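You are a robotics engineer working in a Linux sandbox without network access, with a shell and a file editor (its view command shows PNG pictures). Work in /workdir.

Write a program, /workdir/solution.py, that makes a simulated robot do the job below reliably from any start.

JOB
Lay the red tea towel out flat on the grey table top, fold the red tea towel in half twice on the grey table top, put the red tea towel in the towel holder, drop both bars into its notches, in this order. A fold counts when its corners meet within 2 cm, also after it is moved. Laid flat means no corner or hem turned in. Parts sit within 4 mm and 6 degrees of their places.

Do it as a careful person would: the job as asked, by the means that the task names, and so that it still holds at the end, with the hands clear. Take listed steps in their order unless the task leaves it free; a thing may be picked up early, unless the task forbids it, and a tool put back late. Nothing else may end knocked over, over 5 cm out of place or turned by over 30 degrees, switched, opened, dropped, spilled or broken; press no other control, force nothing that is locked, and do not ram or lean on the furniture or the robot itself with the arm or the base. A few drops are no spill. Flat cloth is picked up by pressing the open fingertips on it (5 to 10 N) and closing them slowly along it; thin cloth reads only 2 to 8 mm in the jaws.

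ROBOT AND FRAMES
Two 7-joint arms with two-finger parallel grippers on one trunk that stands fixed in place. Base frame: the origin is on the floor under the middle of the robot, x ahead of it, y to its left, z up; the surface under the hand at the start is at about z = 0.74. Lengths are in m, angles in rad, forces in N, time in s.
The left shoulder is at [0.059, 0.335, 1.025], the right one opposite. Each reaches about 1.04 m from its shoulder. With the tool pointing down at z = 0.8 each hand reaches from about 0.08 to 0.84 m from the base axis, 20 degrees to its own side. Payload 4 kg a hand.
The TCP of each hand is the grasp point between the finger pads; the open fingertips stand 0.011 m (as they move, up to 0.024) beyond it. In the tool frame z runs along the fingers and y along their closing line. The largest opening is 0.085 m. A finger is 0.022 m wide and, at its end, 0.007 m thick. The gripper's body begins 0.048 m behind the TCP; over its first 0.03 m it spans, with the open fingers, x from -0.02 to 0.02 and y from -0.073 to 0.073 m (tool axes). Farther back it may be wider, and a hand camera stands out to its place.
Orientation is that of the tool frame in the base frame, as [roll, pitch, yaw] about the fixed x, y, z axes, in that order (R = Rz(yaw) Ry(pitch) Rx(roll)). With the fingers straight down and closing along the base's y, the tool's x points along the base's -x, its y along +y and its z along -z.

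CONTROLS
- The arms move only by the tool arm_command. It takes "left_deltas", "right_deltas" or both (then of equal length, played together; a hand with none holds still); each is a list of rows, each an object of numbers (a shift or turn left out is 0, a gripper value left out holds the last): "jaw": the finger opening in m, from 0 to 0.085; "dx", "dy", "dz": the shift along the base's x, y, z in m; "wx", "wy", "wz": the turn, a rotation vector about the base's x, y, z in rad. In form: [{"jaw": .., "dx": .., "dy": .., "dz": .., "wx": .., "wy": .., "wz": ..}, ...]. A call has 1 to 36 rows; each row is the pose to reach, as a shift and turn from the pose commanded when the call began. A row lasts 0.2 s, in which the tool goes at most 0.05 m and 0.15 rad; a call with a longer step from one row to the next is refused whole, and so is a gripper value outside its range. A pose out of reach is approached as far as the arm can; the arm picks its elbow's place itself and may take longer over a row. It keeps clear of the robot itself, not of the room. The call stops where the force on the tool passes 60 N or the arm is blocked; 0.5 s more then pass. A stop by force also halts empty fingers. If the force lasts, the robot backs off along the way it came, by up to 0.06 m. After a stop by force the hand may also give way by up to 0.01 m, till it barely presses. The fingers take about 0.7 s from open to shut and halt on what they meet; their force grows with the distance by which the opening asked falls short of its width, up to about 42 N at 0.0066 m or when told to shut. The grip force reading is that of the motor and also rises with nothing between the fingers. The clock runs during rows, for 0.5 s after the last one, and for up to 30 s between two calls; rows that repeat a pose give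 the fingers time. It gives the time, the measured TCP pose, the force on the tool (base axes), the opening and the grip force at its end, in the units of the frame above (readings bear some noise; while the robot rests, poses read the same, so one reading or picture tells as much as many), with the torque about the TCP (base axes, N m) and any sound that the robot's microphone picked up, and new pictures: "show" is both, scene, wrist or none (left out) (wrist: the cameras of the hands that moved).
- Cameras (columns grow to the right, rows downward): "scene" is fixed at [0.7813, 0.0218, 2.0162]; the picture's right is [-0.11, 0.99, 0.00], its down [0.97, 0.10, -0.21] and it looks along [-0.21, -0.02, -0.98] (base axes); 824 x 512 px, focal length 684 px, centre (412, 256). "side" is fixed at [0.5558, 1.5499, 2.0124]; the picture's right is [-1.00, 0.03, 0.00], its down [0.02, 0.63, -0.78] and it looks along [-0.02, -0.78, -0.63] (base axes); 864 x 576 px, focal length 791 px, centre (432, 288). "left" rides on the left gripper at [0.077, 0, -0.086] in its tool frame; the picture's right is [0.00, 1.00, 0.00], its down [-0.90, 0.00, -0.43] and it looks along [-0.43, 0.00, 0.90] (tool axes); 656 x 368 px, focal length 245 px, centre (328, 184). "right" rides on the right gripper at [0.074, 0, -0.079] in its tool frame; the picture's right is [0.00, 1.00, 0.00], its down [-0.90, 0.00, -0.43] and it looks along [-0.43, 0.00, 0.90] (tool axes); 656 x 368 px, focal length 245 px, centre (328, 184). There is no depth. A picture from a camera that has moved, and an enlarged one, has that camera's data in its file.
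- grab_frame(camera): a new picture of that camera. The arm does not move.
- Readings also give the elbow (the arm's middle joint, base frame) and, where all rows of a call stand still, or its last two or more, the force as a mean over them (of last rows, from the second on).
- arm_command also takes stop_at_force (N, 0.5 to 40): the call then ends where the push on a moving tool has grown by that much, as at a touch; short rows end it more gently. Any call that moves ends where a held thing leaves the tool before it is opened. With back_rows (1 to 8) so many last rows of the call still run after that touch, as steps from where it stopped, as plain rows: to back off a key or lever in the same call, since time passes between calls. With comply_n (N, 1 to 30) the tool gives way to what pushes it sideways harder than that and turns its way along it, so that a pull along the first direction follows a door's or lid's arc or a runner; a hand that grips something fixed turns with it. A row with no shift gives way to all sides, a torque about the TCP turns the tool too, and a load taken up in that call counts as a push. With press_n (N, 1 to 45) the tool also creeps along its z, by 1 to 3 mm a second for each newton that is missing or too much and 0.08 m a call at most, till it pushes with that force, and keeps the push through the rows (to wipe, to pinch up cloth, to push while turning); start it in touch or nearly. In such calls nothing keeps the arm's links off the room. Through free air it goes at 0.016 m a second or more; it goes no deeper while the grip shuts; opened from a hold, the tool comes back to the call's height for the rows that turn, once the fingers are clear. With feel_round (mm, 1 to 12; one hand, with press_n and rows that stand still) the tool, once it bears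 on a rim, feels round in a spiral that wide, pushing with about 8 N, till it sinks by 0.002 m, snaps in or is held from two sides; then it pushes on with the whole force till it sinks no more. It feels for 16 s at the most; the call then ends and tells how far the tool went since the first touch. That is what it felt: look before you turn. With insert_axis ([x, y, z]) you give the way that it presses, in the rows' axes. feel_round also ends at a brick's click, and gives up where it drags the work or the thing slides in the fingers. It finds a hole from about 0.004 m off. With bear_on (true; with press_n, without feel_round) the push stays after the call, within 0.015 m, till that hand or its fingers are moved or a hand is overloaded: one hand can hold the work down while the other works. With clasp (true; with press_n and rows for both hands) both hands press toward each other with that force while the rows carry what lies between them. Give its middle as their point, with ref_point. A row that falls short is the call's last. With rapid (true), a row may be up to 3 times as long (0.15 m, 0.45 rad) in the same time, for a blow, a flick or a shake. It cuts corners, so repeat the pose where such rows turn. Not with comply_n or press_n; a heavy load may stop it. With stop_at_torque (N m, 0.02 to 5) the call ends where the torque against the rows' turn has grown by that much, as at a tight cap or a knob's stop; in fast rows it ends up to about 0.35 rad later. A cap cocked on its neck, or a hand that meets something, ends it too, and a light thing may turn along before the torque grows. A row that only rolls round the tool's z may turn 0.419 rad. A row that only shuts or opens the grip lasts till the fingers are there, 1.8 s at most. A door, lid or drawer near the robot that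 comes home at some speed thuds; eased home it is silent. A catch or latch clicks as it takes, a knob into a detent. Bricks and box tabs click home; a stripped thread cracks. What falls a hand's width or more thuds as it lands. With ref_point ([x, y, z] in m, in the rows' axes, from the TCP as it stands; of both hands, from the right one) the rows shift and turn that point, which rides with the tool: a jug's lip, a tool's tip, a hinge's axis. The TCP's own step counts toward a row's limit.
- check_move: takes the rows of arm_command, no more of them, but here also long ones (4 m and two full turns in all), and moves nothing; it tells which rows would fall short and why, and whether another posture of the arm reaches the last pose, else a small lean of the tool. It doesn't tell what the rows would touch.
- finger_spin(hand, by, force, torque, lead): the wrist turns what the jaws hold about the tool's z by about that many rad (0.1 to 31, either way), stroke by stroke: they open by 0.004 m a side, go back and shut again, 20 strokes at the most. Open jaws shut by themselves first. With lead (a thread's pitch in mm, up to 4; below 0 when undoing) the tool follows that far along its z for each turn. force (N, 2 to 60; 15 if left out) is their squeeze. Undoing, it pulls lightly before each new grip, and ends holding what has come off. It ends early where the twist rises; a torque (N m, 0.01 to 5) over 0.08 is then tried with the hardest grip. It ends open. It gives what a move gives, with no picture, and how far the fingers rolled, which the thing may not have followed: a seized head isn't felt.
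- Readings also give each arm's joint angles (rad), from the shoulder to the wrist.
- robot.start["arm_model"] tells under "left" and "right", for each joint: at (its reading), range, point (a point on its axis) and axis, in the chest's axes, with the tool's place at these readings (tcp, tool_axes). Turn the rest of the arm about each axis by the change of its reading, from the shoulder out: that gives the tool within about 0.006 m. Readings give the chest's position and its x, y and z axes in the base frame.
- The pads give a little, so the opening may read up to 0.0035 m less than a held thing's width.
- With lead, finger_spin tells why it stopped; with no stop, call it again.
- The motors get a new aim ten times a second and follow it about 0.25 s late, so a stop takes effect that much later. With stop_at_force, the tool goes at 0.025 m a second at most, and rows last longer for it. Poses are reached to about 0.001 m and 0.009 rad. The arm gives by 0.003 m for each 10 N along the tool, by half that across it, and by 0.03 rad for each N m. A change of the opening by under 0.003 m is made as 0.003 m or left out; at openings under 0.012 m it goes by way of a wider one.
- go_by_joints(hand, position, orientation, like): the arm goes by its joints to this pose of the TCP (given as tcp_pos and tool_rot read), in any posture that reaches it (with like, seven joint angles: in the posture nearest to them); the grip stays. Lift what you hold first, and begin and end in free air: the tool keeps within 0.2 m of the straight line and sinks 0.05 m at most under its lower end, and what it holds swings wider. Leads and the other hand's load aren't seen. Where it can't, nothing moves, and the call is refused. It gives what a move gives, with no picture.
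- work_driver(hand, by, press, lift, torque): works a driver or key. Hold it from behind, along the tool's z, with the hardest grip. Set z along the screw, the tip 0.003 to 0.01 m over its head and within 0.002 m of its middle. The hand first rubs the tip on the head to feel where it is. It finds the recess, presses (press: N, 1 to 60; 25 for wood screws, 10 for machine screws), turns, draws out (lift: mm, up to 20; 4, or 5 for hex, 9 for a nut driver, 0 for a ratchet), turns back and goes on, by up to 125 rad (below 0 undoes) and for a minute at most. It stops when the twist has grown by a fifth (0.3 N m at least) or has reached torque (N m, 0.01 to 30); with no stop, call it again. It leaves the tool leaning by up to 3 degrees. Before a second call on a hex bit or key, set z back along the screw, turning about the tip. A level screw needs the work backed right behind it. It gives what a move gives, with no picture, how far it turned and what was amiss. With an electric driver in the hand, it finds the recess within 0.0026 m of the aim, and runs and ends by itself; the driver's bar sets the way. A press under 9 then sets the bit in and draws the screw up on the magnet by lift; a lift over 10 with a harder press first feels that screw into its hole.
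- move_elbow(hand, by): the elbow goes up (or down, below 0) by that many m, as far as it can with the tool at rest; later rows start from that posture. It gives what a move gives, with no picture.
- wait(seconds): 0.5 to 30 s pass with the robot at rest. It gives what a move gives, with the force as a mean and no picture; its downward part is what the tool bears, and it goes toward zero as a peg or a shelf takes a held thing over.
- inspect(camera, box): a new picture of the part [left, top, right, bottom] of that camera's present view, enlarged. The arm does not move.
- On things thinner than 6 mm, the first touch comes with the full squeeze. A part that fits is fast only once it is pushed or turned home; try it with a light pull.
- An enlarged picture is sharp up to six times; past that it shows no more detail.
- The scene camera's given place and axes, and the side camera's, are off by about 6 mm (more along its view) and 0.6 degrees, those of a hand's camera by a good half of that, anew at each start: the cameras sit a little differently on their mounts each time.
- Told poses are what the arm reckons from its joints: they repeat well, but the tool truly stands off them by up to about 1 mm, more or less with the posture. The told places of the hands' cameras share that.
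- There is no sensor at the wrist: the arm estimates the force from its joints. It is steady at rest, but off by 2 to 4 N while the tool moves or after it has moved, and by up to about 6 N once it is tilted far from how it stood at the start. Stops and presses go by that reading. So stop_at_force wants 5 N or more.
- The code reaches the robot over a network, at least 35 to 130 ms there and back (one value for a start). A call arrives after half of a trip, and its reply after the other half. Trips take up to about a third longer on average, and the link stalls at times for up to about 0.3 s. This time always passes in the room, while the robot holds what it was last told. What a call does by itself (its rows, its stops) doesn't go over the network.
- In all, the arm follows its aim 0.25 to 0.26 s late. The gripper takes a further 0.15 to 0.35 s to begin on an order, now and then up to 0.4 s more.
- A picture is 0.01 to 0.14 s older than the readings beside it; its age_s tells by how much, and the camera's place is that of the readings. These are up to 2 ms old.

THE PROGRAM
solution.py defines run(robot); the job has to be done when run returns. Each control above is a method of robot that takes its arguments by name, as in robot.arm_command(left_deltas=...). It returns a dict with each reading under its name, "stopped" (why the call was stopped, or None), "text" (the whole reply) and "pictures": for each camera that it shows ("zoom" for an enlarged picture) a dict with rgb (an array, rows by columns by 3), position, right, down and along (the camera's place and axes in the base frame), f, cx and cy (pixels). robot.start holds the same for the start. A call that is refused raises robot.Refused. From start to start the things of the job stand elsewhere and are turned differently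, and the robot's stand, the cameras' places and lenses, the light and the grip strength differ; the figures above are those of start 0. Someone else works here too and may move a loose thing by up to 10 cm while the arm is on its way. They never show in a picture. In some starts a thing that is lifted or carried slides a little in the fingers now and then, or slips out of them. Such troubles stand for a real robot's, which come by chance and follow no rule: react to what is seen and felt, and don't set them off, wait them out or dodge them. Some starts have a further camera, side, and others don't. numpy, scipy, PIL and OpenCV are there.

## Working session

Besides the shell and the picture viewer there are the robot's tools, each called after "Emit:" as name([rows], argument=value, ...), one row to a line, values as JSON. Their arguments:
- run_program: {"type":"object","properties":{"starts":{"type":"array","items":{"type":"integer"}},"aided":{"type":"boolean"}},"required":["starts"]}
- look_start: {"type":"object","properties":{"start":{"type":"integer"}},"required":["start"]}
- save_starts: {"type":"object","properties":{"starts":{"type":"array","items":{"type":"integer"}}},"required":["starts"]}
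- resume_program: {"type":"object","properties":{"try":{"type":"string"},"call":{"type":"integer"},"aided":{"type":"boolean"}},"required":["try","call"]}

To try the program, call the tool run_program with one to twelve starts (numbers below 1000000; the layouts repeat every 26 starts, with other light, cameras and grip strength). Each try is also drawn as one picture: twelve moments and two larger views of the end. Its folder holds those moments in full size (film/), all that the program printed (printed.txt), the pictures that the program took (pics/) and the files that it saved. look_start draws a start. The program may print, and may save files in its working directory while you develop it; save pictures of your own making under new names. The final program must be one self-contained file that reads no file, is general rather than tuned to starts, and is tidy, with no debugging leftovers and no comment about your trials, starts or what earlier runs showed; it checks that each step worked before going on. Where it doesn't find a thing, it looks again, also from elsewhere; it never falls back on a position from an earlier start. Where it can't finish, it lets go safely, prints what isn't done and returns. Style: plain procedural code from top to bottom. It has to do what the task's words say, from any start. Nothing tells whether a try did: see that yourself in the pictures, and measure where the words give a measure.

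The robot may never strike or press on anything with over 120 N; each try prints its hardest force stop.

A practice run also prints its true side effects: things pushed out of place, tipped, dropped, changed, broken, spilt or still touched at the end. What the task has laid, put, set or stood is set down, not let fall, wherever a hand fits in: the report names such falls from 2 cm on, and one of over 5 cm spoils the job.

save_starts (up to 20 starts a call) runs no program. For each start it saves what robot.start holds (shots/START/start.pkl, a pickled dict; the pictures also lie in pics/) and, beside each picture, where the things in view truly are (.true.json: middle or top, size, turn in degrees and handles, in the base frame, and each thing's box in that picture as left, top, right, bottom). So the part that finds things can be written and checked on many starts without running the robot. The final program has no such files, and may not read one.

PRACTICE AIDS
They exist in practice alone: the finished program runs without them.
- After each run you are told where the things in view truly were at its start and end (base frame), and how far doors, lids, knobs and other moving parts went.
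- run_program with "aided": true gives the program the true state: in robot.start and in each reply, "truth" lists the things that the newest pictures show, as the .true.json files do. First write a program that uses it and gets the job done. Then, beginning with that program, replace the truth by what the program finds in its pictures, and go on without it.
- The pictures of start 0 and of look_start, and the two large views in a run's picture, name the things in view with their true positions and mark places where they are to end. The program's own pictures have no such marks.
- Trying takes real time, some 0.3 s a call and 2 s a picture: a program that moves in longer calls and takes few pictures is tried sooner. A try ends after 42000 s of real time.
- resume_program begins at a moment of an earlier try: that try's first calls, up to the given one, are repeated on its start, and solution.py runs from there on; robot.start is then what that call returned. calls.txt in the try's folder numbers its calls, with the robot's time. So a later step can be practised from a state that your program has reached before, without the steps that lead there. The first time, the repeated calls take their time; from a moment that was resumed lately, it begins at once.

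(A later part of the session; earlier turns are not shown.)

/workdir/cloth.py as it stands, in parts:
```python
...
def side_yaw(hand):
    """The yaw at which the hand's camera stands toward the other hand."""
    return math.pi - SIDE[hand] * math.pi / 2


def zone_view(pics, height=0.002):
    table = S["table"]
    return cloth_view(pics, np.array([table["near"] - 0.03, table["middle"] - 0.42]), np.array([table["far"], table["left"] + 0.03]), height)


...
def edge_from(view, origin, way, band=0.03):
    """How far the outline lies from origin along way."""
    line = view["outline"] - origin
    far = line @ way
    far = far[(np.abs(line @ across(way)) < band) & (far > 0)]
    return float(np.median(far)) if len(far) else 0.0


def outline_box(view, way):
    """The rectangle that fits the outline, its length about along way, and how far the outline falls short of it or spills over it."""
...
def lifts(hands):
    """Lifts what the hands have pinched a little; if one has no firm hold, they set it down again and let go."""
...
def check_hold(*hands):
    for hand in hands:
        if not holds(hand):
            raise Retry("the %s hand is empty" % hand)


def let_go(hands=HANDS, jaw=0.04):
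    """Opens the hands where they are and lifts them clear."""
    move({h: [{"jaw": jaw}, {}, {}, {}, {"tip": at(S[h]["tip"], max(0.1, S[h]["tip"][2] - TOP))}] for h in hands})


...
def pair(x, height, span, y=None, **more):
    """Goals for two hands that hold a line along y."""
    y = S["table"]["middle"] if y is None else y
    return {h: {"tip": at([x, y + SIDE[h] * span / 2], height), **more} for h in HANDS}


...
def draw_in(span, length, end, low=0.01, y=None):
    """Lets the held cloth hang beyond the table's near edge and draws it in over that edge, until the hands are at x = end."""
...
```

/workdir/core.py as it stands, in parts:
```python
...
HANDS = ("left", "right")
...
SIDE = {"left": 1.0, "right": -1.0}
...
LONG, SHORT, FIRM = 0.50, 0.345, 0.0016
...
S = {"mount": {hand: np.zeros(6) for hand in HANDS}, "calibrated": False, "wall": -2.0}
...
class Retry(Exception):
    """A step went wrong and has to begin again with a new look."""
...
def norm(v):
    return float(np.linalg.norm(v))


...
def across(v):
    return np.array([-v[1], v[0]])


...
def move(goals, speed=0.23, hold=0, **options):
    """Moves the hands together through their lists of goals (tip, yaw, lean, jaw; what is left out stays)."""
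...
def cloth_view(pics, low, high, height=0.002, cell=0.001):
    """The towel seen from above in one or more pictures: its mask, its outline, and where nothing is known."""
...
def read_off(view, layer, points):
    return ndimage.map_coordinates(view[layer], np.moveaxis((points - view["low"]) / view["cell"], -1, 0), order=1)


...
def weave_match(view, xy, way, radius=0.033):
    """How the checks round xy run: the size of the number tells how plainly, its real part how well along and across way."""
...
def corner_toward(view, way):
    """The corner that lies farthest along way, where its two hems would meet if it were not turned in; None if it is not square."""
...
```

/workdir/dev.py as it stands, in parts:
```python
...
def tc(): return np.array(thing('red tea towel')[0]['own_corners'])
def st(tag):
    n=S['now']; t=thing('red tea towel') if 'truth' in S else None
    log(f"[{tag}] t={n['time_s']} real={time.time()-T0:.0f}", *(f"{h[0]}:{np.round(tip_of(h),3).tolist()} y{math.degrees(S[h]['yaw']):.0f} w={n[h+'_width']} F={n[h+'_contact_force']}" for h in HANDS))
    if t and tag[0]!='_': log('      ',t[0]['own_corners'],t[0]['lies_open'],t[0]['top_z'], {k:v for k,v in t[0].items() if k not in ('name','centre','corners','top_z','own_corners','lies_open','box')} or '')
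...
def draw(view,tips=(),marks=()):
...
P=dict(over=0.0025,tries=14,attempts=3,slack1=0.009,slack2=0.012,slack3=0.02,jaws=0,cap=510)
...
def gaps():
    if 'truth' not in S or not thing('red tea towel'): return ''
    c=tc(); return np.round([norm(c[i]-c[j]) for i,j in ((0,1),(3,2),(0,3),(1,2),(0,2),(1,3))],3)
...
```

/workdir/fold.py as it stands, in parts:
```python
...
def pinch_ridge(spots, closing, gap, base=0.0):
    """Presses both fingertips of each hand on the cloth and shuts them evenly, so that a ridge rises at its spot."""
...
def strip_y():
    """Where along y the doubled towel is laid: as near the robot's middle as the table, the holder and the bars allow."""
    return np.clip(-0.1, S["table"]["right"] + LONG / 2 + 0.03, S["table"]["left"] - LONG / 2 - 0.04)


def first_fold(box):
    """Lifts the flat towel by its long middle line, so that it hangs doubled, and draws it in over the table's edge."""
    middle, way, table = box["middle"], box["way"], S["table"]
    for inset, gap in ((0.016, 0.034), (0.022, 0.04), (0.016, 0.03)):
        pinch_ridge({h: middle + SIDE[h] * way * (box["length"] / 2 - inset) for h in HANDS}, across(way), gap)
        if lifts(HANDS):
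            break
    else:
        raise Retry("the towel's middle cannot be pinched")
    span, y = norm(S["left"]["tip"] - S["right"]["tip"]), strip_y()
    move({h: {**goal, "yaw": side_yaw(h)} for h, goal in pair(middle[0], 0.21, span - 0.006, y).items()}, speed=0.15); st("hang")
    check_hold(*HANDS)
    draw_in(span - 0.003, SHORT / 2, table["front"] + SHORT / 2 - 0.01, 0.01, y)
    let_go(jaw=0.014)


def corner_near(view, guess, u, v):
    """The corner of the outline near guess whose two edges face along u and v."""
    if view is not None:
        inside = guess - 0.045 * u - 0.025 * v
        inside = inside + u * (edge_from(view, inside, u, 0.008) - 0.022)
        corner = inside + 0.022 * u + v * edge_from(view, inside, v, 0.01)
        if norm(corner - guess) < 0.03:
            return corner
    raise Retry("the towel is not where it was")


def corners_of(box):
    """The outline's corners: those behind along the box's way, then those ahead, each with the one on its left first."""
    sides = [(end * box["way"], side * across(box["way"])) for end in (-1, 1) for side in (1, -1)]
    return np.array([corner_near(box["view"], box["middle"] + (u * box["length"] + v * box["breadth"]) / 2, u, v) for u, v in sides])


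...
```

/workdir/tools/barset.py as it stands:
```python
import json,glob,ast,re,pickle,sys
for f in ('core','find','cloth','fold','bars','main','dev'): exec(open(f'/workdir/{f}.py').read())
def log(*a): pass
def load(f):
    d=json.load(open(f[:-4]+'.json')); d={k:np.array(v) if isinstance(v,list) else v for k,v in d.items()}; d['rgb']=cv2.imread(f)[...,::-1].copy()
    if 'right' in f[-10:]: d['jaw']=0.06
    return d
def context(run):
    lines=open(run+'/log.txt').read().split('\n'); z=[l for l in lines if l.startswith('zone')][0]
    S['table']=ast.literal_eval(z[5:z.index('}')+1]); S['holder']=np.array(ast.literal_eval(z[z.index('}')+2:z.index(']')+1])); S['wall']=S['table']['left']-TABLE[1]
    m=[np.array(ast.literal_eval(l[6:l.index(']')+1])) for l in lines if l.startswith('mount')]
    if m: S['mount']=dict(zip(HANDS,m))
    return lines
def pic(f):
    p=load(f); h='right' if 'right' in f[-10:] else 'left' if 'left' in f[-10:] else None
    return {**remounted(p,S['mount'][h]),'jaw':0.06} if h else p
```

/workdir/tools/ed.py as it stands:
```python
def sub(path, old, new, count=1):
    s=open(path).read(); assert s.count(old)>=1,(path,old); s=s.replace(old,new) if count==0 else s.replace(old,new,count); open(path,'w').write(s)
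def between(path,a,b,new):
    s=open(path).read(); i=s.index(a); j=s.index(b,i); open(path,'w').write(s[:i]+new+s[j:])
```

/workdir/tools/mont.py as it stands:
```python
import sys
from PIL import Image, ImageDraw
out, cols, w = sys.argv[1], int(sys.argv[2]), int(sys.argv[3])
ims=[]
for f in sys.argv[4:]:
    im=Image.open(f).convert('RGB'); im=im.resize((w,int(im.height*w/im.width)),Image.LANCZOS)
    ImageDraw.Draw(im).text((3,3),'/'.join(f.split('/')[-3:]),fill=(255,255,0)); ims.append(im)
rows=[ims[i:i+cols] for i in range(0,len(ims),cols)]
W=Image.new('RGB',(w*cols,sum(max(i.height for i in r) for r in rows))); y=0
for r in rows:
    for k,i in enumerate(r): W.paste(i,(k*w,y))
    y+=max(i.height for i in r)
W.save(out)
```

View /tmp/m.png

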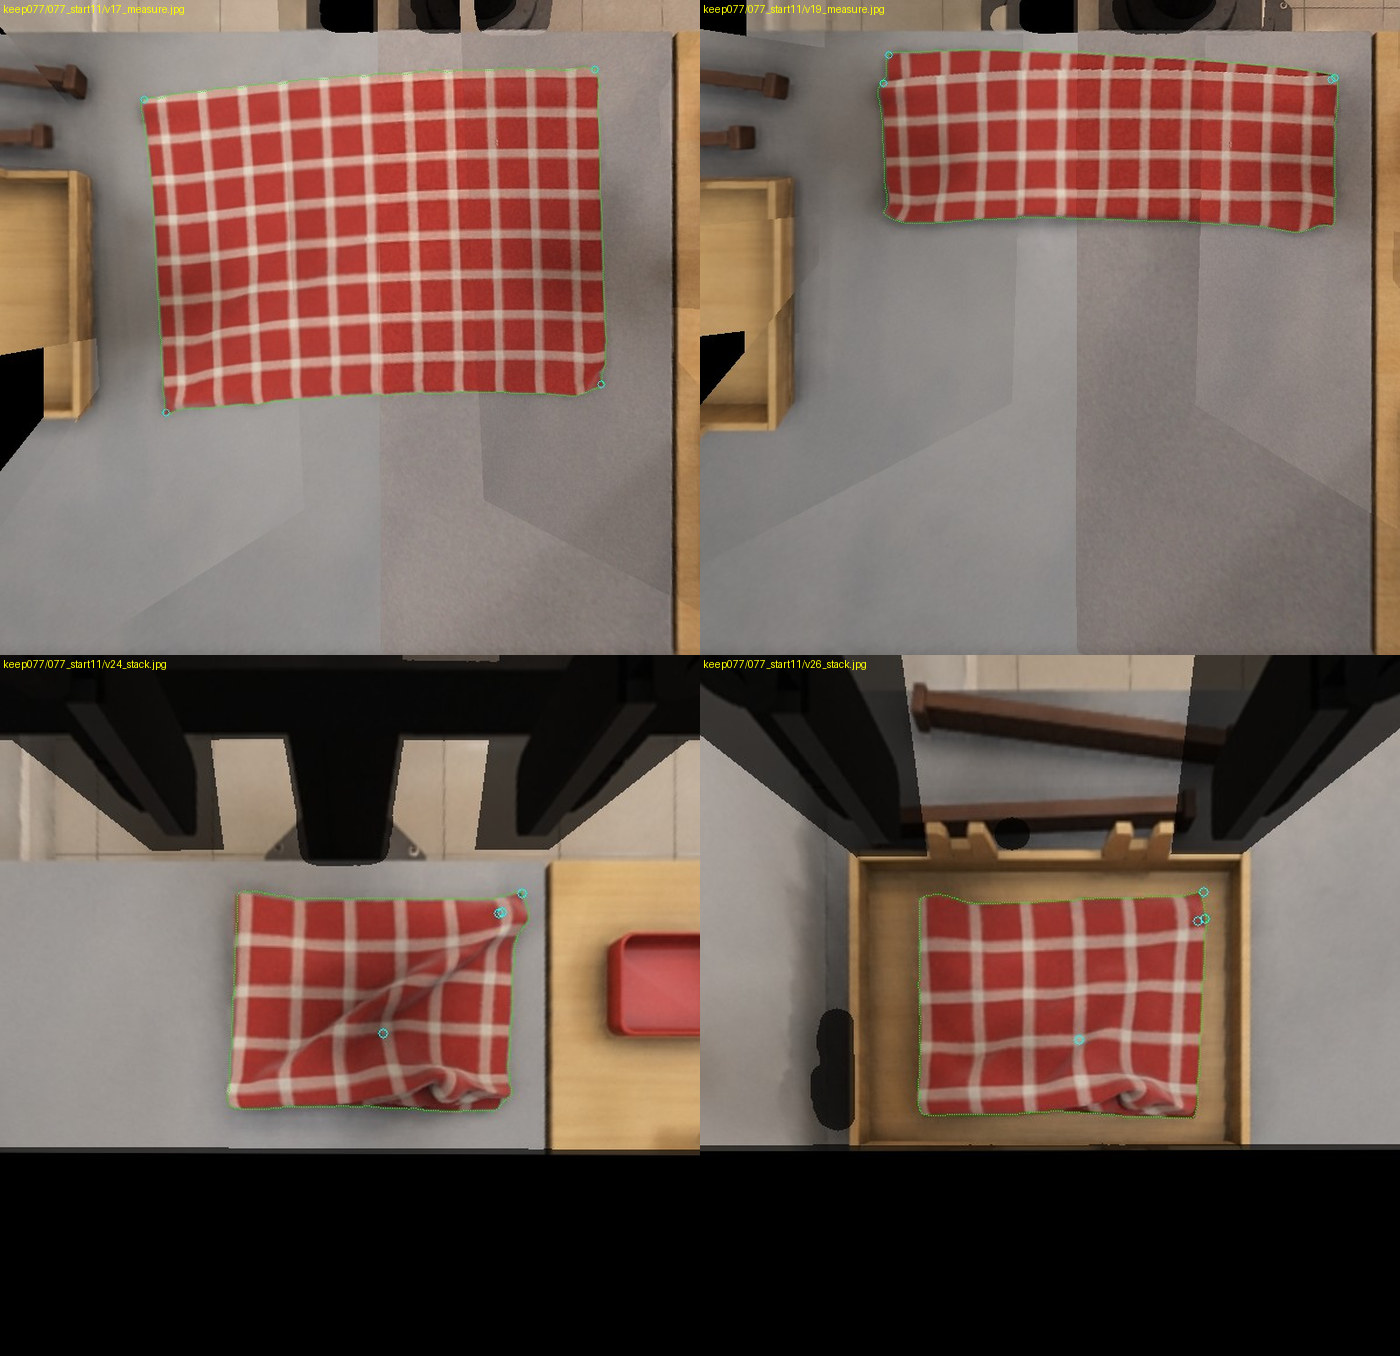

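```bash
cd /workdir && cp fold.py tools/fold_077b.py && python3 - <<'E'
exec(open('tools/ed.py').read())
between('fold.py','def first_fold(box):','def corner_near(','''def middle_end(box, hand):
    """Where the towel's long middle line meets this hand's end. The stripes are followed from the middle, as the towel may lie bowed."""
    view, way, side = box["view"], SIDE[hand] * box["way"], across(box["way"])
    spot = box["middle"] + side * (edge_from(view, box["middle"], side, 0.05) - edge_from(view, box["middle"], -side, 0.05)) / 2
    patch = np.arange(-0.08, 0.08, 0.001)[:, None, None] * side + np.arange(-0.012, 0.012, 0.001)[:, None] * way
    stripes = read_off(view, "red", spot + patch).mean(1)
    for _ in range(4):
        ahead = spot + way * (box["length"] / 2 - 0.02) / 4
        spot = max((ahead + shift * side for shift in np.arange(-0.01, 0.01, 0.0005)),
                   key=lambda p: np.corrcoef(stripes, read_off(view, "red", p + patch).mean(1))[0, 1])
    return spot + way * edge_from(view, spot - 0.02 * way, way, 0.015) - 0.02 * way


def first_fold(box):
    """Lifts the flat towel by its long middle line, so that it hangs doubled, and draws it in over the table's edge."""
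    way, table, ends = box["way"], S["table"], {h: middle_end(box, h) for h in HANDS}
    log("bow", [round(float((ends[h] - box["middle"]) @ across(way)), 4) for h in HANDS], [round(float((ends[h] - box["middle"]) @ way), 4) for h in HANDS])
    for inset, gap in ((0.016, P["gap1"]), (0.022, 0.04), (0.016, 0.03)):
        pinch_ridge({h: ends[h] - SIDE[h] * inset * way for h in HANDS}, across(way), gap)
        if lifts(HANDS):
            break
    else:
        raise Retry("the towel's middle cannot be pinched")
    span, y = norm(S["left"]["tip"] - S["right"]["tip"]), strip_y()
    move({h: {**goal, "yaw": side_yaw(h)} for h, goal in pair(box["middle"][0], 0.21, span - 0.006, y).items()}, speed=0.15); st("hang")
    check_hold(*HANDS)
    draw_in(span - 0.003, SHORT / 2, table["front"] + SHORT / 2 - 0.01, 0.01, y)
    let_go(jaw=0.014)


''')
E
cat > /tmp/t4.py <<'E'
exec(open('/workdir/tools/barset.py').read())
for run in sorted(glob.glob('/workdir/keep077/*')+glob.glob('/workdir/runs/076*')+glob.glob('/workdir/runs/068*')):
    lines=context(run)
    fs=sorted(glob.glob(run+'/v*_measure.pkl'))
    for i,f in enumerate(fs):
        pics,tr=pickle.load(open(f,'rb')); v=zone_view(pics); S['truth']=tr
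        if v['area']/(LONG*SHORT)<0.9: continue
        box=outline_box(v,[0,1.]); e={h:middle_end(box,h) for h in HANDS}
        out=''
        if i+1<len(fs):
            _,tr2=pickle.load(open(fs[i+1],'rb')); S['truth']=tr2; c=tc()
            if min(gaps())<0.05:
                c0=np.array([t for t in tr if t['name']=='red tea towel'][0]['own_corners'])
                # near minus far corner x after the fold, per hand
                res=[]
                for s in (1,-1):
                    idx=np.argsort(-s*c0[:,1])[:2]; n,fa=idx[np.argsort(c0[idx,0])]
                    res.append(((c[n]-c[fa])*1000).round().astype(int).tolist())
                out=res
        print(f.split('/')[-2],f.split('/')[-1][:3],'bow(+=near)',[round(float((e[h]-box['middle'])@across(box['way']))*1000,1) for h in HANDS],'len',[round(float((e[h]-box['middle'])@box['way'])*1000,1) for h in HANDS],round(box['length']*500,1),'near-far after',out)
E
python3 /tmp/t4.py
```

```text
077_start0 v16 bow(+=near) [-2.1, -2.6] len [245.4, -245.4] 245.4 near-far after [[-2, 0, 4], [7, 13, 20]]
077_start1 v20 bow(+=near) [-1.0, -1.0] len [228.8, -229.0] 228.9 near-far after 
077_start1 v24 bow(+=near) [-4.7, -1.7] len [229.6, -230.0] 229.9 near-far after 
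077_start1 v28 bow(+=near) [-1.4, -1.9] len [228.5, -228.5] 228.5 near-far after 
077_start1 v42 bow(+=near) [-4.6, -3.1] len [228.4, -228.4] 228.4 near-far after 
077_start1 v46 bow(+=near) [-2.5, -2.5] len [227.5, -227.7] 227.6 near-far after 
077_start1 v50 bow(+=near) [-3.6, -4.1] len [228.0, -228.0] 228.1 near-far after 
077_start11 v17 bow(+=near) [-4.4, -7.9] len [245.3, -245.6] 245.8 near-far after [[2, -4, 9], [31, -6, 2]]
077_start13 v16 bow(+=near) [-4.0, -7.0] len [244.5, -244.4] 244.6 near-far after [[-1, 1, 3], [0, 2, 2]]
077_start14 v19 bow(+=near) [-2.8, -1.3] len [247.5, -247.5] 247.5 near-far after [[-1, -1, 5], [1, 7, 11]]
077_start16 v24 bow(+=near) [-4.0, -3.0] len [246.1, -246.2] 246.5 near-far after 
077_start16 v28 bow(+=near) [-1.3, -2.3] len [247.7, -247.3] 247.5 near-far after [[-3, 4, 3], [5, 11, 10]]
077_start18 v16 bow(+=near) [-1.8, -3.8] len [248.0, -247.7] 248.0 near-far after [[-3, 5, 1], [-3, 2, -1]]
077_start2 v18 bow(+=near) [-2.6, -4.6] len [245.1, -245.0] 245.2 near-far after [[1, -11, 1], [15, -13, 3]]
077_start5 v30 bow(+=near) [-6.4, -9.4] len [243.0, -243.1] 243.3 near-far after 
077_start5 v34 bow(+=near) [-5.8, -7.8] len [244.9, -244.9] 244.9 near-far after 
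077_start5 v38 bow(+=near) [-3.1, -6.6] len [246.3, -246.0] 246.4 near-far after 
077_start5 v42 bow(+=near) [-3.0, -6.5] len [246.0, -246.0] 245.9 near-far after 
077_start7 v16 bow(+=near) [-1.8, -2.3] len [246.1, -246.4] 246.3 near-far after [[2, 4, 1], [-3, 4, 7]]
077_start8 v16 bow(+=near) [-5.9, -6.4] len [243.8, -243.8] 244.0 near-far after [[9, 5, 6], [27, -4, -11]]
077_start8 v40 bow(+=near) [-4.4, -6.9] len [245.5, -246.2] 245.4 near-far after 
077_start8 v44 bow(+=near) [-2.5, -1.0] len [246.5, -246.5] 246.5 near-far after 
077_start8 v48 bow(+=near) [-6.5, -9.0] len [242.8, -243.2] 243.0 near-far after 
068_start0 v16 bow(+=near) [-3.0, -3.5] len [245.9, -246.1] 246.0 near-far after [[0, 1, 2], [3, 12, 15]]
068_start10 v23 bow(+=near) [-3.1, -4.1] len [246.7, -246.5] 246.7 near-far after 
068_start10 v27 bow(+=near) [-3.7, -1.7] len [245.7, -245.7] 245.9 near-far after 
068_start10 v31 bow(+=near) [-3.6, -0.6] len [248.0, -248.0] 248.0 near-far after [[-1, 9, 7], [-5, 5, 0]]
068_start4 v25 bow(+=near) [-1.9, -3.4] len [245.4, -245.5] 245.6 near-far after 
068_start4 v29 bow(+=near) [-1.2, -2.7] len [245.5, -245.5] 245.7 near-far after [[-4, 1, 0], [0, 6, 1]]
068_start6 v22 bow(+=near) [-5.8, -3.8] len [245.4, -245.5] 245.6 near-far after [[-1, -13, 8], [0, 2, 10]]
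068_start9 v16 bow(+=near) [-3.1, -3.6] len [246.1, -246.4] 246.3 near-far after [[-4, 3, 1], [-1, 3, 1]]
076_start1 v16 bow(+=near) [-3.4, -3.9] len [244.4, -244.6] 244.6 near-far after 
076_start1 v20 bow(+=near) [-2.2, -1.7] len [246.5, -246.5] 246.5 near-far after 
076_start1 v24 bow(+=near) [-2.2, -1.2] len [247.4, -246.7] 247.0 near-far after 
076_start1 v28 bow(+=near) [-2.3, -2.3] len [246.9, -246.1] 246.9 near-far after 
076_start1 v42 bow(+=near) [-0.9, -1.9] len [246.5, -246.5] 246.5 near-far after 
076_start1 v46 bow(+=near) [-2.2, -1.2] len [247.5, -247.5] 247.2 near-far after 
076_start1 v50 bow(+=near) [-1.1, -2.1] len [246.6, -246.4] 246.7 near-far after 
076_start1 v54 bow(+=near) [-1.9, -3.9] len [245.3, -245.3] 245.3 near-far after 
076_start11 v16 bow(+=near) [-2.6, -0.6] len [248.6, -248.5] 248.6 near-far after 
076_start11 v20 bow(+=near) [-3.2, -1.2] len [248.3, -248.6] 248.4 near-far after 
076_start11 v24 bow(+=near) [-2.7, -1.7] len [249.0, -249.0] 249.0 near-far after 
076_start11 v28 bow(+=near) [-8.0, 0.5] len [249.2, -249.0] 249.3 near-far after 
076_start11 v42 bow(+=near) [-2.6, -1.1] len [249.0, -249.2] 249.1 near-far after 
076_start11 v46 bow(+=near) [-1.8, -1.8] len [249.0, -249.0] 249.0 near-far after 
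076_start11 v50 bow(+=near) [-5.7, -1.7] len [247.2, -247.1] 247.3 near-far after 
076_start11 v54 bow(+=near) [-1.5, -1.5] len [249.0, -249.0] 249.0 near-far after 
076_start12 v16 bow(+=near) [-1.0, -3.0] len [248.0, -248.0] 248.0 near-far after 
076_start12 v20 bow(+=near) [-2.1, -2.6] len [247.0, -247.0] 247.0 near-far after 
076_start12 v24 bow(+=near) [-2.2, -3.7] len [247.0, -247.2] 247.2 near-far after 
076_start12 v28 bow(+=near) [-2.3, -2.3] len [247.0, -247.0] 247.0 near-far after 
076_start12 v42 bow(+=near) [-2.8, -2.3] len [246.5, -246.5] 246.5 near-far after 
076_start12 v46 bow(+=near) [-2.4, -2.4] len [247.3, -247.7] 247.3 near-far after 
076_start12 v50 bow(+=near) [-3.2, -0.7] len [246.9, -247.5] 247.3 near-far after [[1, -2, 2], [-1, -3, 2]]
076_start14 v19 bow(+=near) [-0.4, -2.4] len [230.7, -230.5] 230.7 near-far after 
076_start14 v23 bow(+=near) [-0.2, -2.2] len [231.7, -231.9] 231.7 near-far after 
076_start14 v27 bow(+=near) [-0.5, -3.0] len [231.7, -231.5] 231.7 near-far after 
076_start14 v31 bow(+=near) [0.6, -2.4] len [248.2, -248.3] 248.3 near-far after 
076_start14 v45 bow(+=near) [-1.5, -1.5] len [248.5, -248.5] 248.5 near-far after 
076_start14 v49 bow(+=near) [-1.1, -1.1] len [247.6, -247.9] 247.9 near-far after 
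076_start14 v53 bow(+=near) [-0.5, -3.0] len [248.7, -248.2] 248.4 near-far after 
076_start15 v49 bow(+=near) [-2.0, -2.0] len [247.5, -247.5] 247.4 near-far after 
076_start15 v53 bow(+=near) [-0.8, 0.7] len [247.8, -248.2] 247.7 near-far after 
076_start15 v60 bow(+=near) [-7.7, 3.3] len [245.5, -245.6] 245.7 near-far after 
076_start16 v19 bow(+=near) [-1.1, -5.1] len [245.7, -245.2] 245.7 near-far after 
076_start16 v23 bow(+=near) [-1.7, -4.7] len [246.5, -246.4] 246.4 near-far after 
076_start16 v27 bow(+=near) [-1.3, -3.8] len [246.8, -246.9] 247.0 near-far after 
076_start16 v31 bow(+=near) [-2.6, -4.6] len [246.0, -246.0] 246.0 near-far after 
076_start16 v54 bow(+=near) [-2.4, -4.4] len [245.7, -246.1] 246.1 near-far after 
076_start16 v58 bow(+=near) [0.0, -1.0] len [247.3, -247.2] 247.5 near-far after 
076_start16 v62 bow(+=near) [-2.4, -2.4] len [247.1, -247.0] 247.0 near-far after 
076_start18 v16 bow(+=near) [-2.5, -3.5] len [247.4, -247.5] 247.3 near-far after 
076_start18 v20 bow(+=near) [-2.0, -5.5] len [246.9, -246.9] 246.9 near-far after 
076_start18 v24 bow(+=near) [-2.2, -3.2] len [247.5, -247.5] 247.5 near-far after 
076_start18 v28 bow(+=near) [-2.2, -4.7] len [247.2, -246.9] 247.0 near-far after 
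076_start18 v42 bow(+=near) [-2.1, -3.6] len [246.3, -246.1] 246.6 near-far after 
076_start18 v46 bow(+=near) [1.1, 2.1] len [245.5, -245.5] 245.5 near-far after 
076_start18 v50 bow(+=near) [-4.8, 1.7] len [244.8, -244.5] 244.9 near-far after 
076_start18 v54 bow(+=near) [-4.1, 4.4] len [244.4, -244.2] 244.3 near-far after 
076_start19 v36 bow(+=near) [-3.5, -4.0] len [245.4, -245.4] 245.6 near-far after [[-10, 4, 6], [9, 5, 11]]
076_start2 v18 bow(+=near) [-2.8, -1.3] len [247.7, -248.1] 247.9 near-far after 
076_start2 v22 bow(+=near) [-2.6, -2.1] len [247.7, -247.6] 247.6 near-far after 
076_start2 v26 bow(+=near) [-2.3, -2.8] len [247.9, -248.1] 248.0 near-far after 
076_start2 v30 bow(+=near) [-2.3, -1.3] len [247.8, -248.2] 247.7 near-far after 
076_start2 v44 bow(+=near) [-3.9, -2.4] len [248.0, -248.0] 248.0 near-far after 
076_start2 v48 bow(+=near) [-0.1, -2.6] len [247.3, -247.1] 247.1 near-far after 
076_start2 v52 bow(+=near) [-3.5, -1.5] len [247.6, -247.5] 247.8 near-far after 
076_start2 v56 bow(+=near) [0.2, -1.3] len [248.0, -248.0] 248.0 near-far after 
076_start5 v38 bow(+=near) [0.5, -3.0] len [247.5, -247.5] 247.4 near-far after 
076_start5 v42 bow(+=near) [0.6, -1.4] len [247.7, -247.5] 247.7 near-far after 
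076_start5 v46 bow(+=near) [1.4, -10.6] len [247.5, -246.7] 247.5 near-far after 
076_start5 v50 bow(+=near) [-0.4, -0.4] len [248.0, -247.3] 247.9 near-far after 
076_start7 v16 bow(+=near) [-0.9, -2.9] len [247.9, -247.9] 247.7 near-far after 
076_start7 v20 bow(+=near) [-0.3, -2.8] len [247.2, -247.0] 247.1 near-far after 
076_start7 v24 bow(+=near) [-0.8, -1.8] len [247.6, -247.5] 247.5 near-far after 
076_start7 v28 bow(+=near) [-1.4, -2.4] len [247.0, -247.1] 246.9 near-far after 
076_start7 v42 bow(+=near) [-1.9, -2.4] len [247.0, -247.0] 247.0 near-far after 
076_start7 v46 bow(+=near) [-0.0, -3.0] len [247.0, -247.0] 247.0 near-far after 
076_start7 v50 bow(+=near) [-1.6, -1.1] len [247.3, -247.2] 247.2 near-far after 
076_start7 v54 bow(+=near) [4.6, 0.6] len [244.0, -244.0] 244.0 near-far after 
076_start8 v22 bow(+=near) [-13.6, 11.4] len [245.0, -246.0] 246.0 near-far after 
076_start8 v26 bow(+=near) [-1.4, -1.9] len [247.0, -247.6] 247.0 near-far after 
076_start8 v30 bow(+=near) [-6.6, 3.9] len [248.5, -248.5] 248.5 near-far after 
076_start8 v34 bow(+=near) [-2.7, -1.2] len [248.2, -248.1] 248.0 near-far after 
076_start8 v49 bow(+=near) [-10.1, 1.4] len [246.4, -246.8] 246.8 near-far after 
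076_start8 v53 bow(+=near) [-2.4, -3.4] len [246.8, -247.2] 246.8 near-far after 
```

```bash
cd /workdir && cat > /tmp/t5.py <<'E'
exec(open('/workdir/tools/barset.py').read())
def stripes(view, spot, way):
    return read_off(view, "red", spot + np.arange(-0.04, 0.04, 0.001)[:, None, None] * way + np.arange(-0.015, 0.015, 0.001)[:, None] * across(way)).mean(1)
def stripe_shift(pattern, view, spot, way, reach):
    return max((np.corrcoef(pattern, stripes(view, spot + s * way, way))[0, 1], s) for s in np.arange(-reach, reach, 0.0005))
ims=[]
for run in sorted(glob.glob('/workdir/keep077/*')+glob.glob('/workdir/runs/076*')+glob.glob('/workdir/runs/068*')):
    lines=context(run)
    st_=sorted(glob.glob(run+'/v*_stack.pkl'))
    for k,f in enumerate(st_):
        ms=[m for m in sorted(glob.glob(run+'/v*_measure.pkl')) if m<f]
        flat=zone_view(pickle.load(open(ms[-2],'rb'))[0]); fb=outline_box(flat,[0,1.])
        fc=corner_toward(flat,np.array([1,-1.])); fw=fb['way']
        pics,tr=pickle.load(open(f,'rb')); S['truth']=tr; c=tc()
        inh=c[:,2].min()>0.747 and norm(c.mean(0)[:2]-S['holder'][:2])<0.2
        v=cloth_view(pics,c.mean(0)[:2]-[.2,.42],c.mean(0)[:2]+[.35,.15],0.016 if inh else 0.008)
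        if v is None or fc is None: print(f,'none'); continue
        box=outline_box(v,[0,1.]); w=box['way']
        try: corner=corners_of(box)[2]
        except Retry: print(f,'no corner'); continue
        res=[]
        for (a0,b0),(a1,b1) in (((fw,across(fw)),(-w,-across(w))),((across(fw),fw),(-across(w),-w))):
            pat=stripes(flat,fc['point']+0.06*a0+0.035*b0,a0)
            q,s=stripe_shift(pat,v,corner+0.06*a1+0.035*b1,a1,0.0215); res+=[round(s*1000),round(q,2)]
        o=c[np.argsort(-c[:,2])]
        own=np.c_[(corner-o[:,:2])@w,(corner-o[:,:2])@across(w),o[:,2]-(.748 if inh else .74)]
        cs=corners_of(box)
        print(f.split('/')[-2][:11],'H' if inh else 'T','gap',int(gaps().max()*1000),'top short (len,q,br,q)',res,'true inside',(own*1000).round().astype(int).tolist(),'box',[round(x*1000) for x in (box['length']-fb['length']/2,box['breadth']-fb['breadth']/2,box['short'],box['spill'])])
        d=draw(v,marks=list(c)+[corner]); i,j=((box['middle']-v['low'])/v['cell']).astype(int); d=np.ascontiguousarray(np.pad(d,((200,200),(200,200),(0,0)))[i+80:i+320,j+45:j+355]); cv2.putText(d,f.split('/')[-2][:11]+' %d'%(gaps().max()*1000),(2,12),0,0.45,(255,255,0),1); ims.append(d)
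while len(ims)%5: ims.append(ims[0]*0)
cv2.imwrite('/tmp/m.png',np.vstack([np.hstack(ims[i:i+5]) for i in range(0,len(ims),5)])[...,::-1])
E
python3 /tmp/t5.py
```

```text
077_start0 T gap 14 top short (len,q,br,q) [0, np.float64(0.95), 0, np.float64(0.99)] true inside [[5, 3, 14], [9, 4, 4], [9, 5, 2], [10, 6, 1]] box [3, 1, 4, 4]
077_start0 H gap 12 top short (len,q,br,q) [0, np.float64(0.97), 0, np.float64(1.0)] true inside [[4, 4, 12], [4, 4, 5], [4, 7, 2], [4, 8, 1]] box [0, 0, 3, 2]
077_start11 T gap 169 top short (len,q,br,q) [1, np.float64(0.91), -4, np.float64(0.62)] true inside [[21, 13, 12], [1, -4, 9], [18, 12, 4], [118, 118, 3]] box [-7, 6, 7, 14]
077_start11 H gap 166 top short (len,q,br,q) [4, np.float64(0.88), 1, np.float64(0.98)] true inside [[7, 21, 7], [2, -4, 5], [110, 123, 4], [1, 19, 1]] box [-3, 9, 6, 5]
077_start13 T gap 17 top short (len,q,br,q) [6, np.float64(0.93), 2, np.float64(0.97)] true inside [[4, 8, 18], [2, 9, 10], [4, 5, 2], [5, 6, 1]] box [1, 1, 6, 5]
077_start13 H gap 26 top short (len,q,br,q) [20, np.float64(0.94), 1, np.float64(0.99)] true inside [[20, 6, 19], [1, 14, 10], [2, 9, 4], [1, 10, 2]] box [1, 1, 7, 5]
077_start14 T gap 14 top short (len,q,br,q) [1, np.float64(1.0), -1, np.float64(0.99)] true inside [[3, 3, 15], [6, 2, 4], [7, 3, 3], [5, 5, 1]] box [2, 0, 3, 3]
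077_start14 H gap 13 top short (len,q,br,q) [1, np.float64(1.0), -1, np.float64(1.0)] true inside [[2, 3, 14], [4, 2, 4], [2, 4, 3], [2, 5, 1]] box [-1, 0, 2, 2]
077_start16 T gap 20 top short (len,q,br,q) [2, np.float64(0.97), 0, np.float64(0.99)] true inside [[6, 3, 19], [8, 11, 4], [8, 6, 2], [12, 9, 1]] box [-1, 2, 4, 6]
077_start16 H gap 19 top short (len,q,br,q) [1, np.float64(0.98), 2, np.float64(1.0)] true inside [[7, 3, 18], [4, 11, 4], [3, 8, 2], [4, 11, 1]] box [-1, 1, 4, 4]
077_start18 T gap 16 top short (len,q,br,q) [4, np.float64(0.95), 6, np.float64(0.99)] true inside [[7, 2, 11], [1, 2, 9], [8, 5, 2], [13, 9, 1]] box [-5, 4, 7, 6]
077_start18 H gap 27 top short (len,q,br,q) [16, np.float64(0.97), 7, np.float64(0.99)] true inside [[21, 4, 13], [2, 9, 13], [-1, 12, 4], [0, 17, 1]] box [-1, 4, 5, 6]
077_start7 T gap 12 top short (len,q,br,q) [2, np.float64(0.94), -3, np.float64(0.97)] true inside [[4, 0, 7], [5, 5, 2], [8, 8, 2], [12, 6, 1]] box [-7, 8, 5, 8]
077_start7 H gap 12 top short (len,q,br,q) [1, np.float64(0.96), -2, np.float64(1.0)] true inside [[2, 0, 7], [0, 4, 2], [-1, 10, 2], [0, 10, 1]] box [-1, 5, 5, 3]
068_start0 T gap 24 top short (len,q,br,q) [2, np.float64(0.95), -3, np.float64(0.97)] true inside [[5, 9, 24], [7, 3, 4], [4, 1, 2], [5, 2, 1]] box [3, -2, 3, 4]
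068_start0 H gap 33 top short (len,q,br,q) [16, np.float64(0.98), -5, np.float64(0.98)] true inside [[22, 8, 25], [3, 12, 4], [1, 10, 3], [0, 11, 1]] box [0, 0, 6, 5]
068_start10 T gap 25 top short (len,q,br,q) [2, np.float64(0.99), 10, np.float64(0.99)] true inside [[3, 11, 25], [1, 7, 15], [3, 5, 7], [9, 6, 1]] box [0, 1, 6, 5]
068_start10 H gap 26 top short (len,q,br,q) [13, np.float64(1.0), 10, np.float64(1.0)] true inside [[14, 10, 22], [0, 16, 14], [0, 15, 6], [0, 17, 1]] box [-1, 4, 6, 5]
068_start4 T gap 151 top short (len,q,br,q) [2, np.float64(0.94), 1, np.float64(0.94)] true inside [[1, 2, 9], [109, 107, 7], [3, 14, 1], [2, 10, 1]] box [-7, 3, 10, 6]
068_start6 T gap 177 top short (len,q,br,q) [1, np.float64(0.99), 3, np.float64(0.92)] true inside [[-1, 11, 19], [31, 0, 13], [59, 173, 5], [18, 1, 5]] box [-5, 1, 12, 9]
068_start6 H gap 173 top short (len,q,br,q) [0, np.float64(1.0), 2, np.float64(0.7)] true inside [[1, 7, 19], [26, 1, 13], [15, 1, 5], [53, 170, 4]] box [-4, -3, 5, 12]
068_start9 T gap 15 top short (len,q,br,q) [0, np.float64(0.96), -3, np.float64(0.95)] true inside [[3, 5, 15], [2, 2, 11], [2, 6, 2], [5, 10, 1]] box [3, 4, 7, 4]
068_start9 H gap 18 top short (len,q,br,q) [-1, np.float64(0.96), -2, np.float64(0.99)] true inside [[3, 5, 17], [1, 3, 11], [-1, 8, 2], [0, 13, 1]] box [0, 2, 6, 3]
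076_start12 T gap 20 top short (len,q,br,q) [7, np.float64(0.98), -5, np.float64(1.0)] true inside [[14, 1, 13], [0, 13, 7], [11, 1, 1], [10, 3, 1]] box [-3, 0, 4, 6]
076_start12 H gap 28 top short (len,q,br,q) [17, np.float64(1.0), -6, np.float64(0.99)] true inside [[25, -1, 12], [0, 10, 10], [8, 1, 2], [7, 3, 1]] box [0, -2, 5, 5]
076_start19 T gap 247 top short (len,q,br,q) [-1, np.float64(0.99), 5, np.float64(0.98)] true inside [[129, 212, 11], [14, 0, 1], [17, 9, 1], [1, 1, 1]] box [-4, 9, 6, 28]
076_start19 T gap 247 top short (len,q,br,q) [-1, np.float64(0.99), 5, np.float64(0.98)] true inside [[129, 212, 11], [14, 0, 1], [17, 9, 1], [1, 2, 1]] box [-4, 8, 7, 28]
076_start19 T gap 247 top short (len,q,br,q) [-1, np.float64(0.99), 5, np.float64(0.98)] true inside [[128, 212, 11], [13, 0, 1], [16, 9, 1], [0, 1, 1]] box [-4, 8, 7, 28]
076_start19 T gap 247 top short (len,q,br,q) [-1, np.float64(0.99), 4, np.float64(0.98)] true inside [[128, 212, 11], [14, -1, 1], [17, 9, 1], [1, 1, 1]] box [-4, 8, 7, 28]
```

View /tmp/m.png

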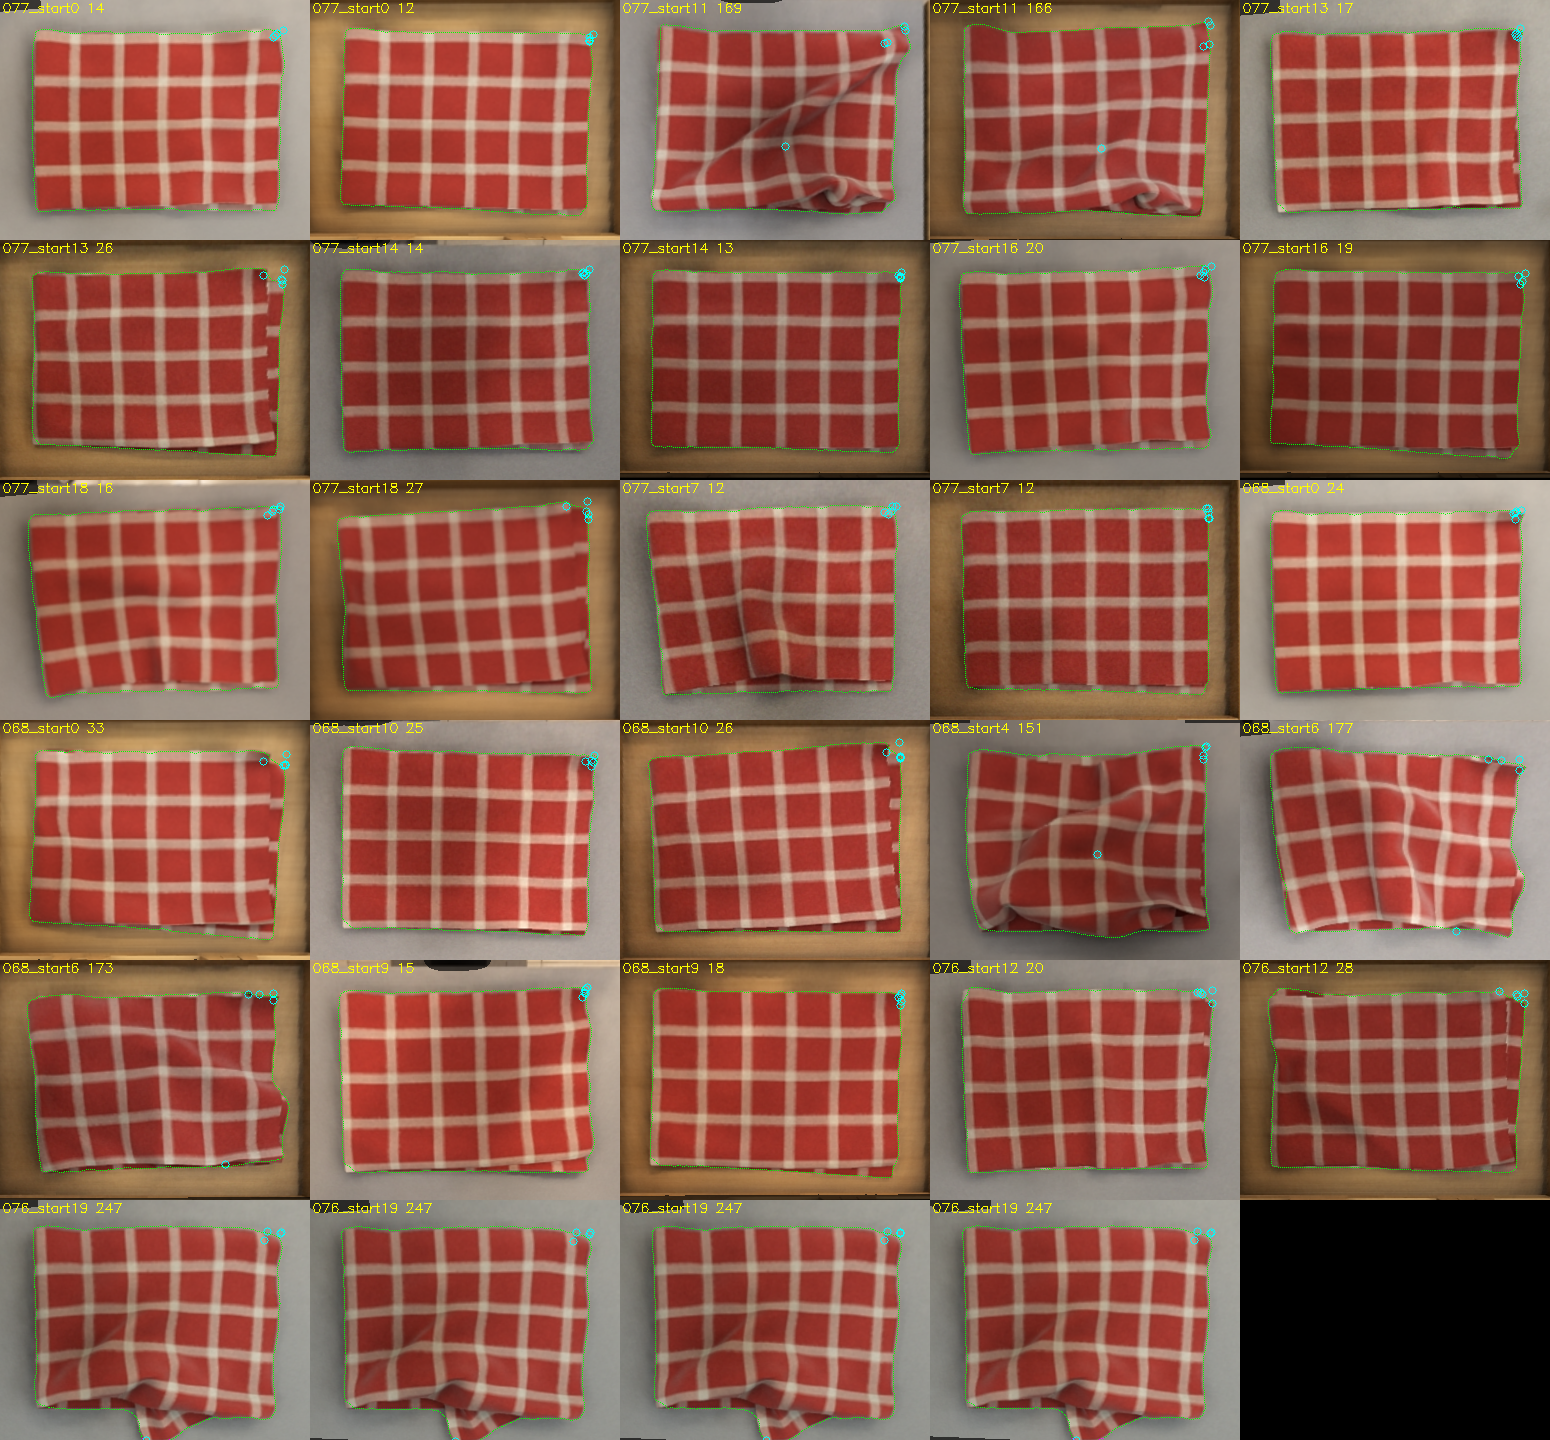

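```bash
cd /workdir && cat > /tmp/t6.py <<'E'
exec(open('/workdir/tools/barset.py').read())
for run in sorted(glob.glob('/workdir/keep077/*')+glob.glob('/workdir/runs/076*')+glob.glob('/workdir/runs/068*')):
    lines=context(run)
    st_=sorted(glob.glob(run+'/v*_stack.pkl'))
    K=[re.findall(r'w=([\d.]+)',l) for l in lines if l.startswith(('[K]','[level]','[landed]'))]
    if K: print(run[-12:],K)
    for k,f in enumerate(st_[:2]):
        pics,tr=pickle.load(open(f,'rb')); S['truth']=tr; c=tc()
        inh=c[:,2].min()>0.747 and norm(c.mean(0)[:2]-S['holder'][:2])<0.2
        v=cloth_view(pics,c.mean(0)[:2]-[.2,.42],c.mean(0)[:2]+[.35,.15],0.016 if inh else 0.008)
        box=outline_box(v,[0,1.]); w=box['way']
        out=[]
        for r,inset in ((0.033,0.03),(0.025,0.025)):
            m=np.array([[weave_match(v,box['middle']+a*(box['length']/2-inset)*w+b*(box['breadth']/2-inset)*across(w),w,r).real for a in np.linspace(-1,1,7)] for b in np.linspace(-1,1,5)])
            out+=[round(m.min(),2),round(np.sort(m.ravel())[:5].mean(),2),round(m.mean(),2),round(np.median(m)-m.min(),2)]
        print('    ','H' if inh else 'T','gap',int(gaps().max()*1000),*out)
E
python3 /tmp/t6.py
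```

```text
7/077_start0 [['0.0023', '0.0026'], ['0.0023', '0.0026'], ['0.0023', '0.0026']]
     T gap 14 0.62 0.63 0.72 0.11 0.65 0.66 0.72 0.07
     H gap 12 0.6 0.64 0.73 0.14 0.65 0.66 0.72 0.07
/077_start11 [['0.002', '0.0024'], ['0.002', '0.0024'], ['0.002', '0.0024']]
     T gap 169 0.22 0.27 0.51 0.25 0.06 0.19 0.51 0.47
     H gap 166 0.32 0.42 0.63 0.33 0.16 0.37 0.62 0.51
/077_start13 [['0.0024', '0.0024'], ['0.0024', '0.0027'], ['0.0024', '0.0027']]
     T gap 17 0.61 0.62 0.72 0.11 0.6 0.63 0.71 0.12
     H gap 26 0.59 0.61 0.7 0.12 0.58 0.61 0.69 0.12
/077_start14 [['0.0024', '0.0029'], ['0.0024', '0.0029'], ['0.0024', '0.0029']]
     T gap 14 0.59 0.62 0.71 0.13 0.65 0.65 0.7 0.05
     H gap 13 0.58 0.62 0.72 0.15 0.63 0.65 0.7 0.07
/077_start16 [['0.0029', '0.0023'], ['0.0029', '0.0029'], ['0.0029', '0.0029']]
     T gap 20 0.63 0.64 0.72 0.08 0.64 0.67 0.71 0.08
     H gap 19 0.61 0.64 0.73 0.12 0.63 0.65 0.71 0.08
/077_start18 [['0.0024', '0.0024'], ['0.0024', '0.002'], ['0.0024', '0.002']]
     T gap 16 0.58 0.59 0.68 0.1 0.58 0.61 0.68 0.1
     H gap 27 0.55 0.58 0.67 0.12 0.49 0.54 0.66 0.18
7/077_start2 [['0.0015', '0.0025'], ['0.0015', '0.0025']]
7/077_start7 [['0.0024', '0.0024'], ['0.0024', '0.0028'], ['0.0024', '0.0028']]
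     T gap 12 0.54 0.55 0.64 0.11 0.54 0.56 0.65 0.13
     H gap 12 0.59 0.63 0.71 0.13 0.62 0.64 0.71 0.08
s/068_start0 [['0.0023', '0.0026'], ['0.0023', '0.0026'], ['0.0023', '0.0026']]
     T gap 24 0.61 0.64 0.73 0.13 0.63 0.64 0.71 0.09
     H gap 33 0.53 0.59 0.69 0.16 0.45 0.56 0.68 0.25
/068_start10 [['0.0022', '0.0022'], ['0.0022', '0.003'], ['0.0022', '0.0022']]
     T gap 25 0.63 0.65 0.73 0.08 0.65 0.67 0.72 0.07
     H gap 26 0.62 0.62 0.7 0.09 0.6 0.62 0.7 0.11
s/068_start4 [['0.002', '0.0028'], ['0.002', '0.0028'], ['0.002', '0.0031']]
     T gap 151 0.25 0.36 0.53 0.29 0.25 0.36 0.55 0.29
s/068_start6 [['0.0021', '0.0021'], ['0.0016', '0.0021'], ['0.0016', '0.0021']]
     T gap 177 0.36 0.42 0.55 0.2 0.33 0.41 0.55 0.24
     H gap 173 0.49 0.56 0.66 0.18 0.45 0.54 0.66 0.23
s/068_start9 [['0.0025', '0.0025'], ['0.0025', '0.0025'], ['0.0025', '0.0025']]
     T gap 15 0.58 0.64 0.72 0.14 0.63 0.65 0.72 0.09
     H gap 18 0.63 0.65 0.73 0.11 0.66 0.68 0.73 0.07
/076_start12 [['0.0024', '0.0024'], ['0.0024', '0.0028'], ['0.0024', '0.0028']]
     T gap 20 0.61 0.62 0.7 0.1 0.56 0.62 0.7 0.16
     H gap 28 0.54 0.57 0.68 0.14 0.41 0.54 0.68 0.29
/076_start19 [['0.0019', '0.0029'], ['0.0019', '0.0029'], ['0.0019', '0.0029']]
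     T gap 247 0.34 0.46 0.63 0.29 0.26 0.44 0.63 0.38
     T gap 247 0.38 0.48 0.64 0.26 0.3 0.46 0.63 0.34
```

```bash
cd /workdir && grep -H "^depths" keep077/*/log.txt runs/068*/log.txt runs/076*/log.txt | sed 's/log.txt:depths//; s/keep077.//; s/runs.//' | python3 -c "
import sys,ast,numpy as np
for l in sys.stdin:
    n,r=l.split(' ',1); i=r.index(']')+1; d=ast.literal_eval(r[:i]); print(n,len(d),np.round(np.percentile(d,[0,50,100]),3) if d else '',r[i:].strip())"; python3 tools/mont.py /tmp/m.png 3 500 keep077/*/*levelr.jpg
```

```text
077_start0/ 18 [0.026 0.03  0.031] [[-0.027, -0.208, 0.05], [-0.026, -0.209, 0.055]]
077_start11/ 18 [0.007 0.01  0.033] [[-0.015, -0.0, -0.03], [0.084, -0.103, 0.131]]
077_start13/ 14 [0.007 0.026 0.03 ] [[-0.012, 0.001, -0.027], [-0.008, -0.0, -0.019]]
077_start14/ 16 [0.026 0.029 0.03 ] [[-0.027, -0.207, 0.05], [-0.026, -0.21, 0.054]]
077_start16/ 10 [0.03  0.032 0.032] [[-0.024, -0.206, 0.051], [-0.022, -0.204, 0.055]]
077_start18/ 18 [0.029 0.032 0.034] [[-0.025, -0.214, 0.05], [-0.023, -0.21, 0.054]]
077_start7/ 18 [0.024 0.026 0.028] [[-0.028, -0.206, 0.051], [-0.03, -0.203, 0.054]]
068_start0/ 11 [0.025 0.026 0.03 ] [[-0.045, -0.217, 0.07], [-0.045, -0.217, 0.073]]
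068_start10/ 18 [0.026 0.028 0.03 ] [[-0.026, 0.014, -0.026], [-0.03, -0.001, -0.022]]
068_start4/ 18 [0.024 0.026 0.028] [[-0.04, -0.002, -0.028], [0.05, -0.085, 0.091]]
068_start6/ 16 [0.028 0.03  0.033] [[-0.044, -0.212, 0.068], [-0.044, -0.196, 0.067]]
068_start9/ 18 [0.024 0.026 0.029] [[-0.027, 0.012, -0.024], [-0.031, -0.003, -0.018]]
076_start12/ 18 [0.034 0.036 0.038] [[0.008, 0.0, -0.04], [-0.007, 0.001, -0.022]]
076_start19/ 3 [0.018 0.018 0.02 ] [[-0.001, -0.0, -0.048], [0.162, -0.117, 0.131]]
```

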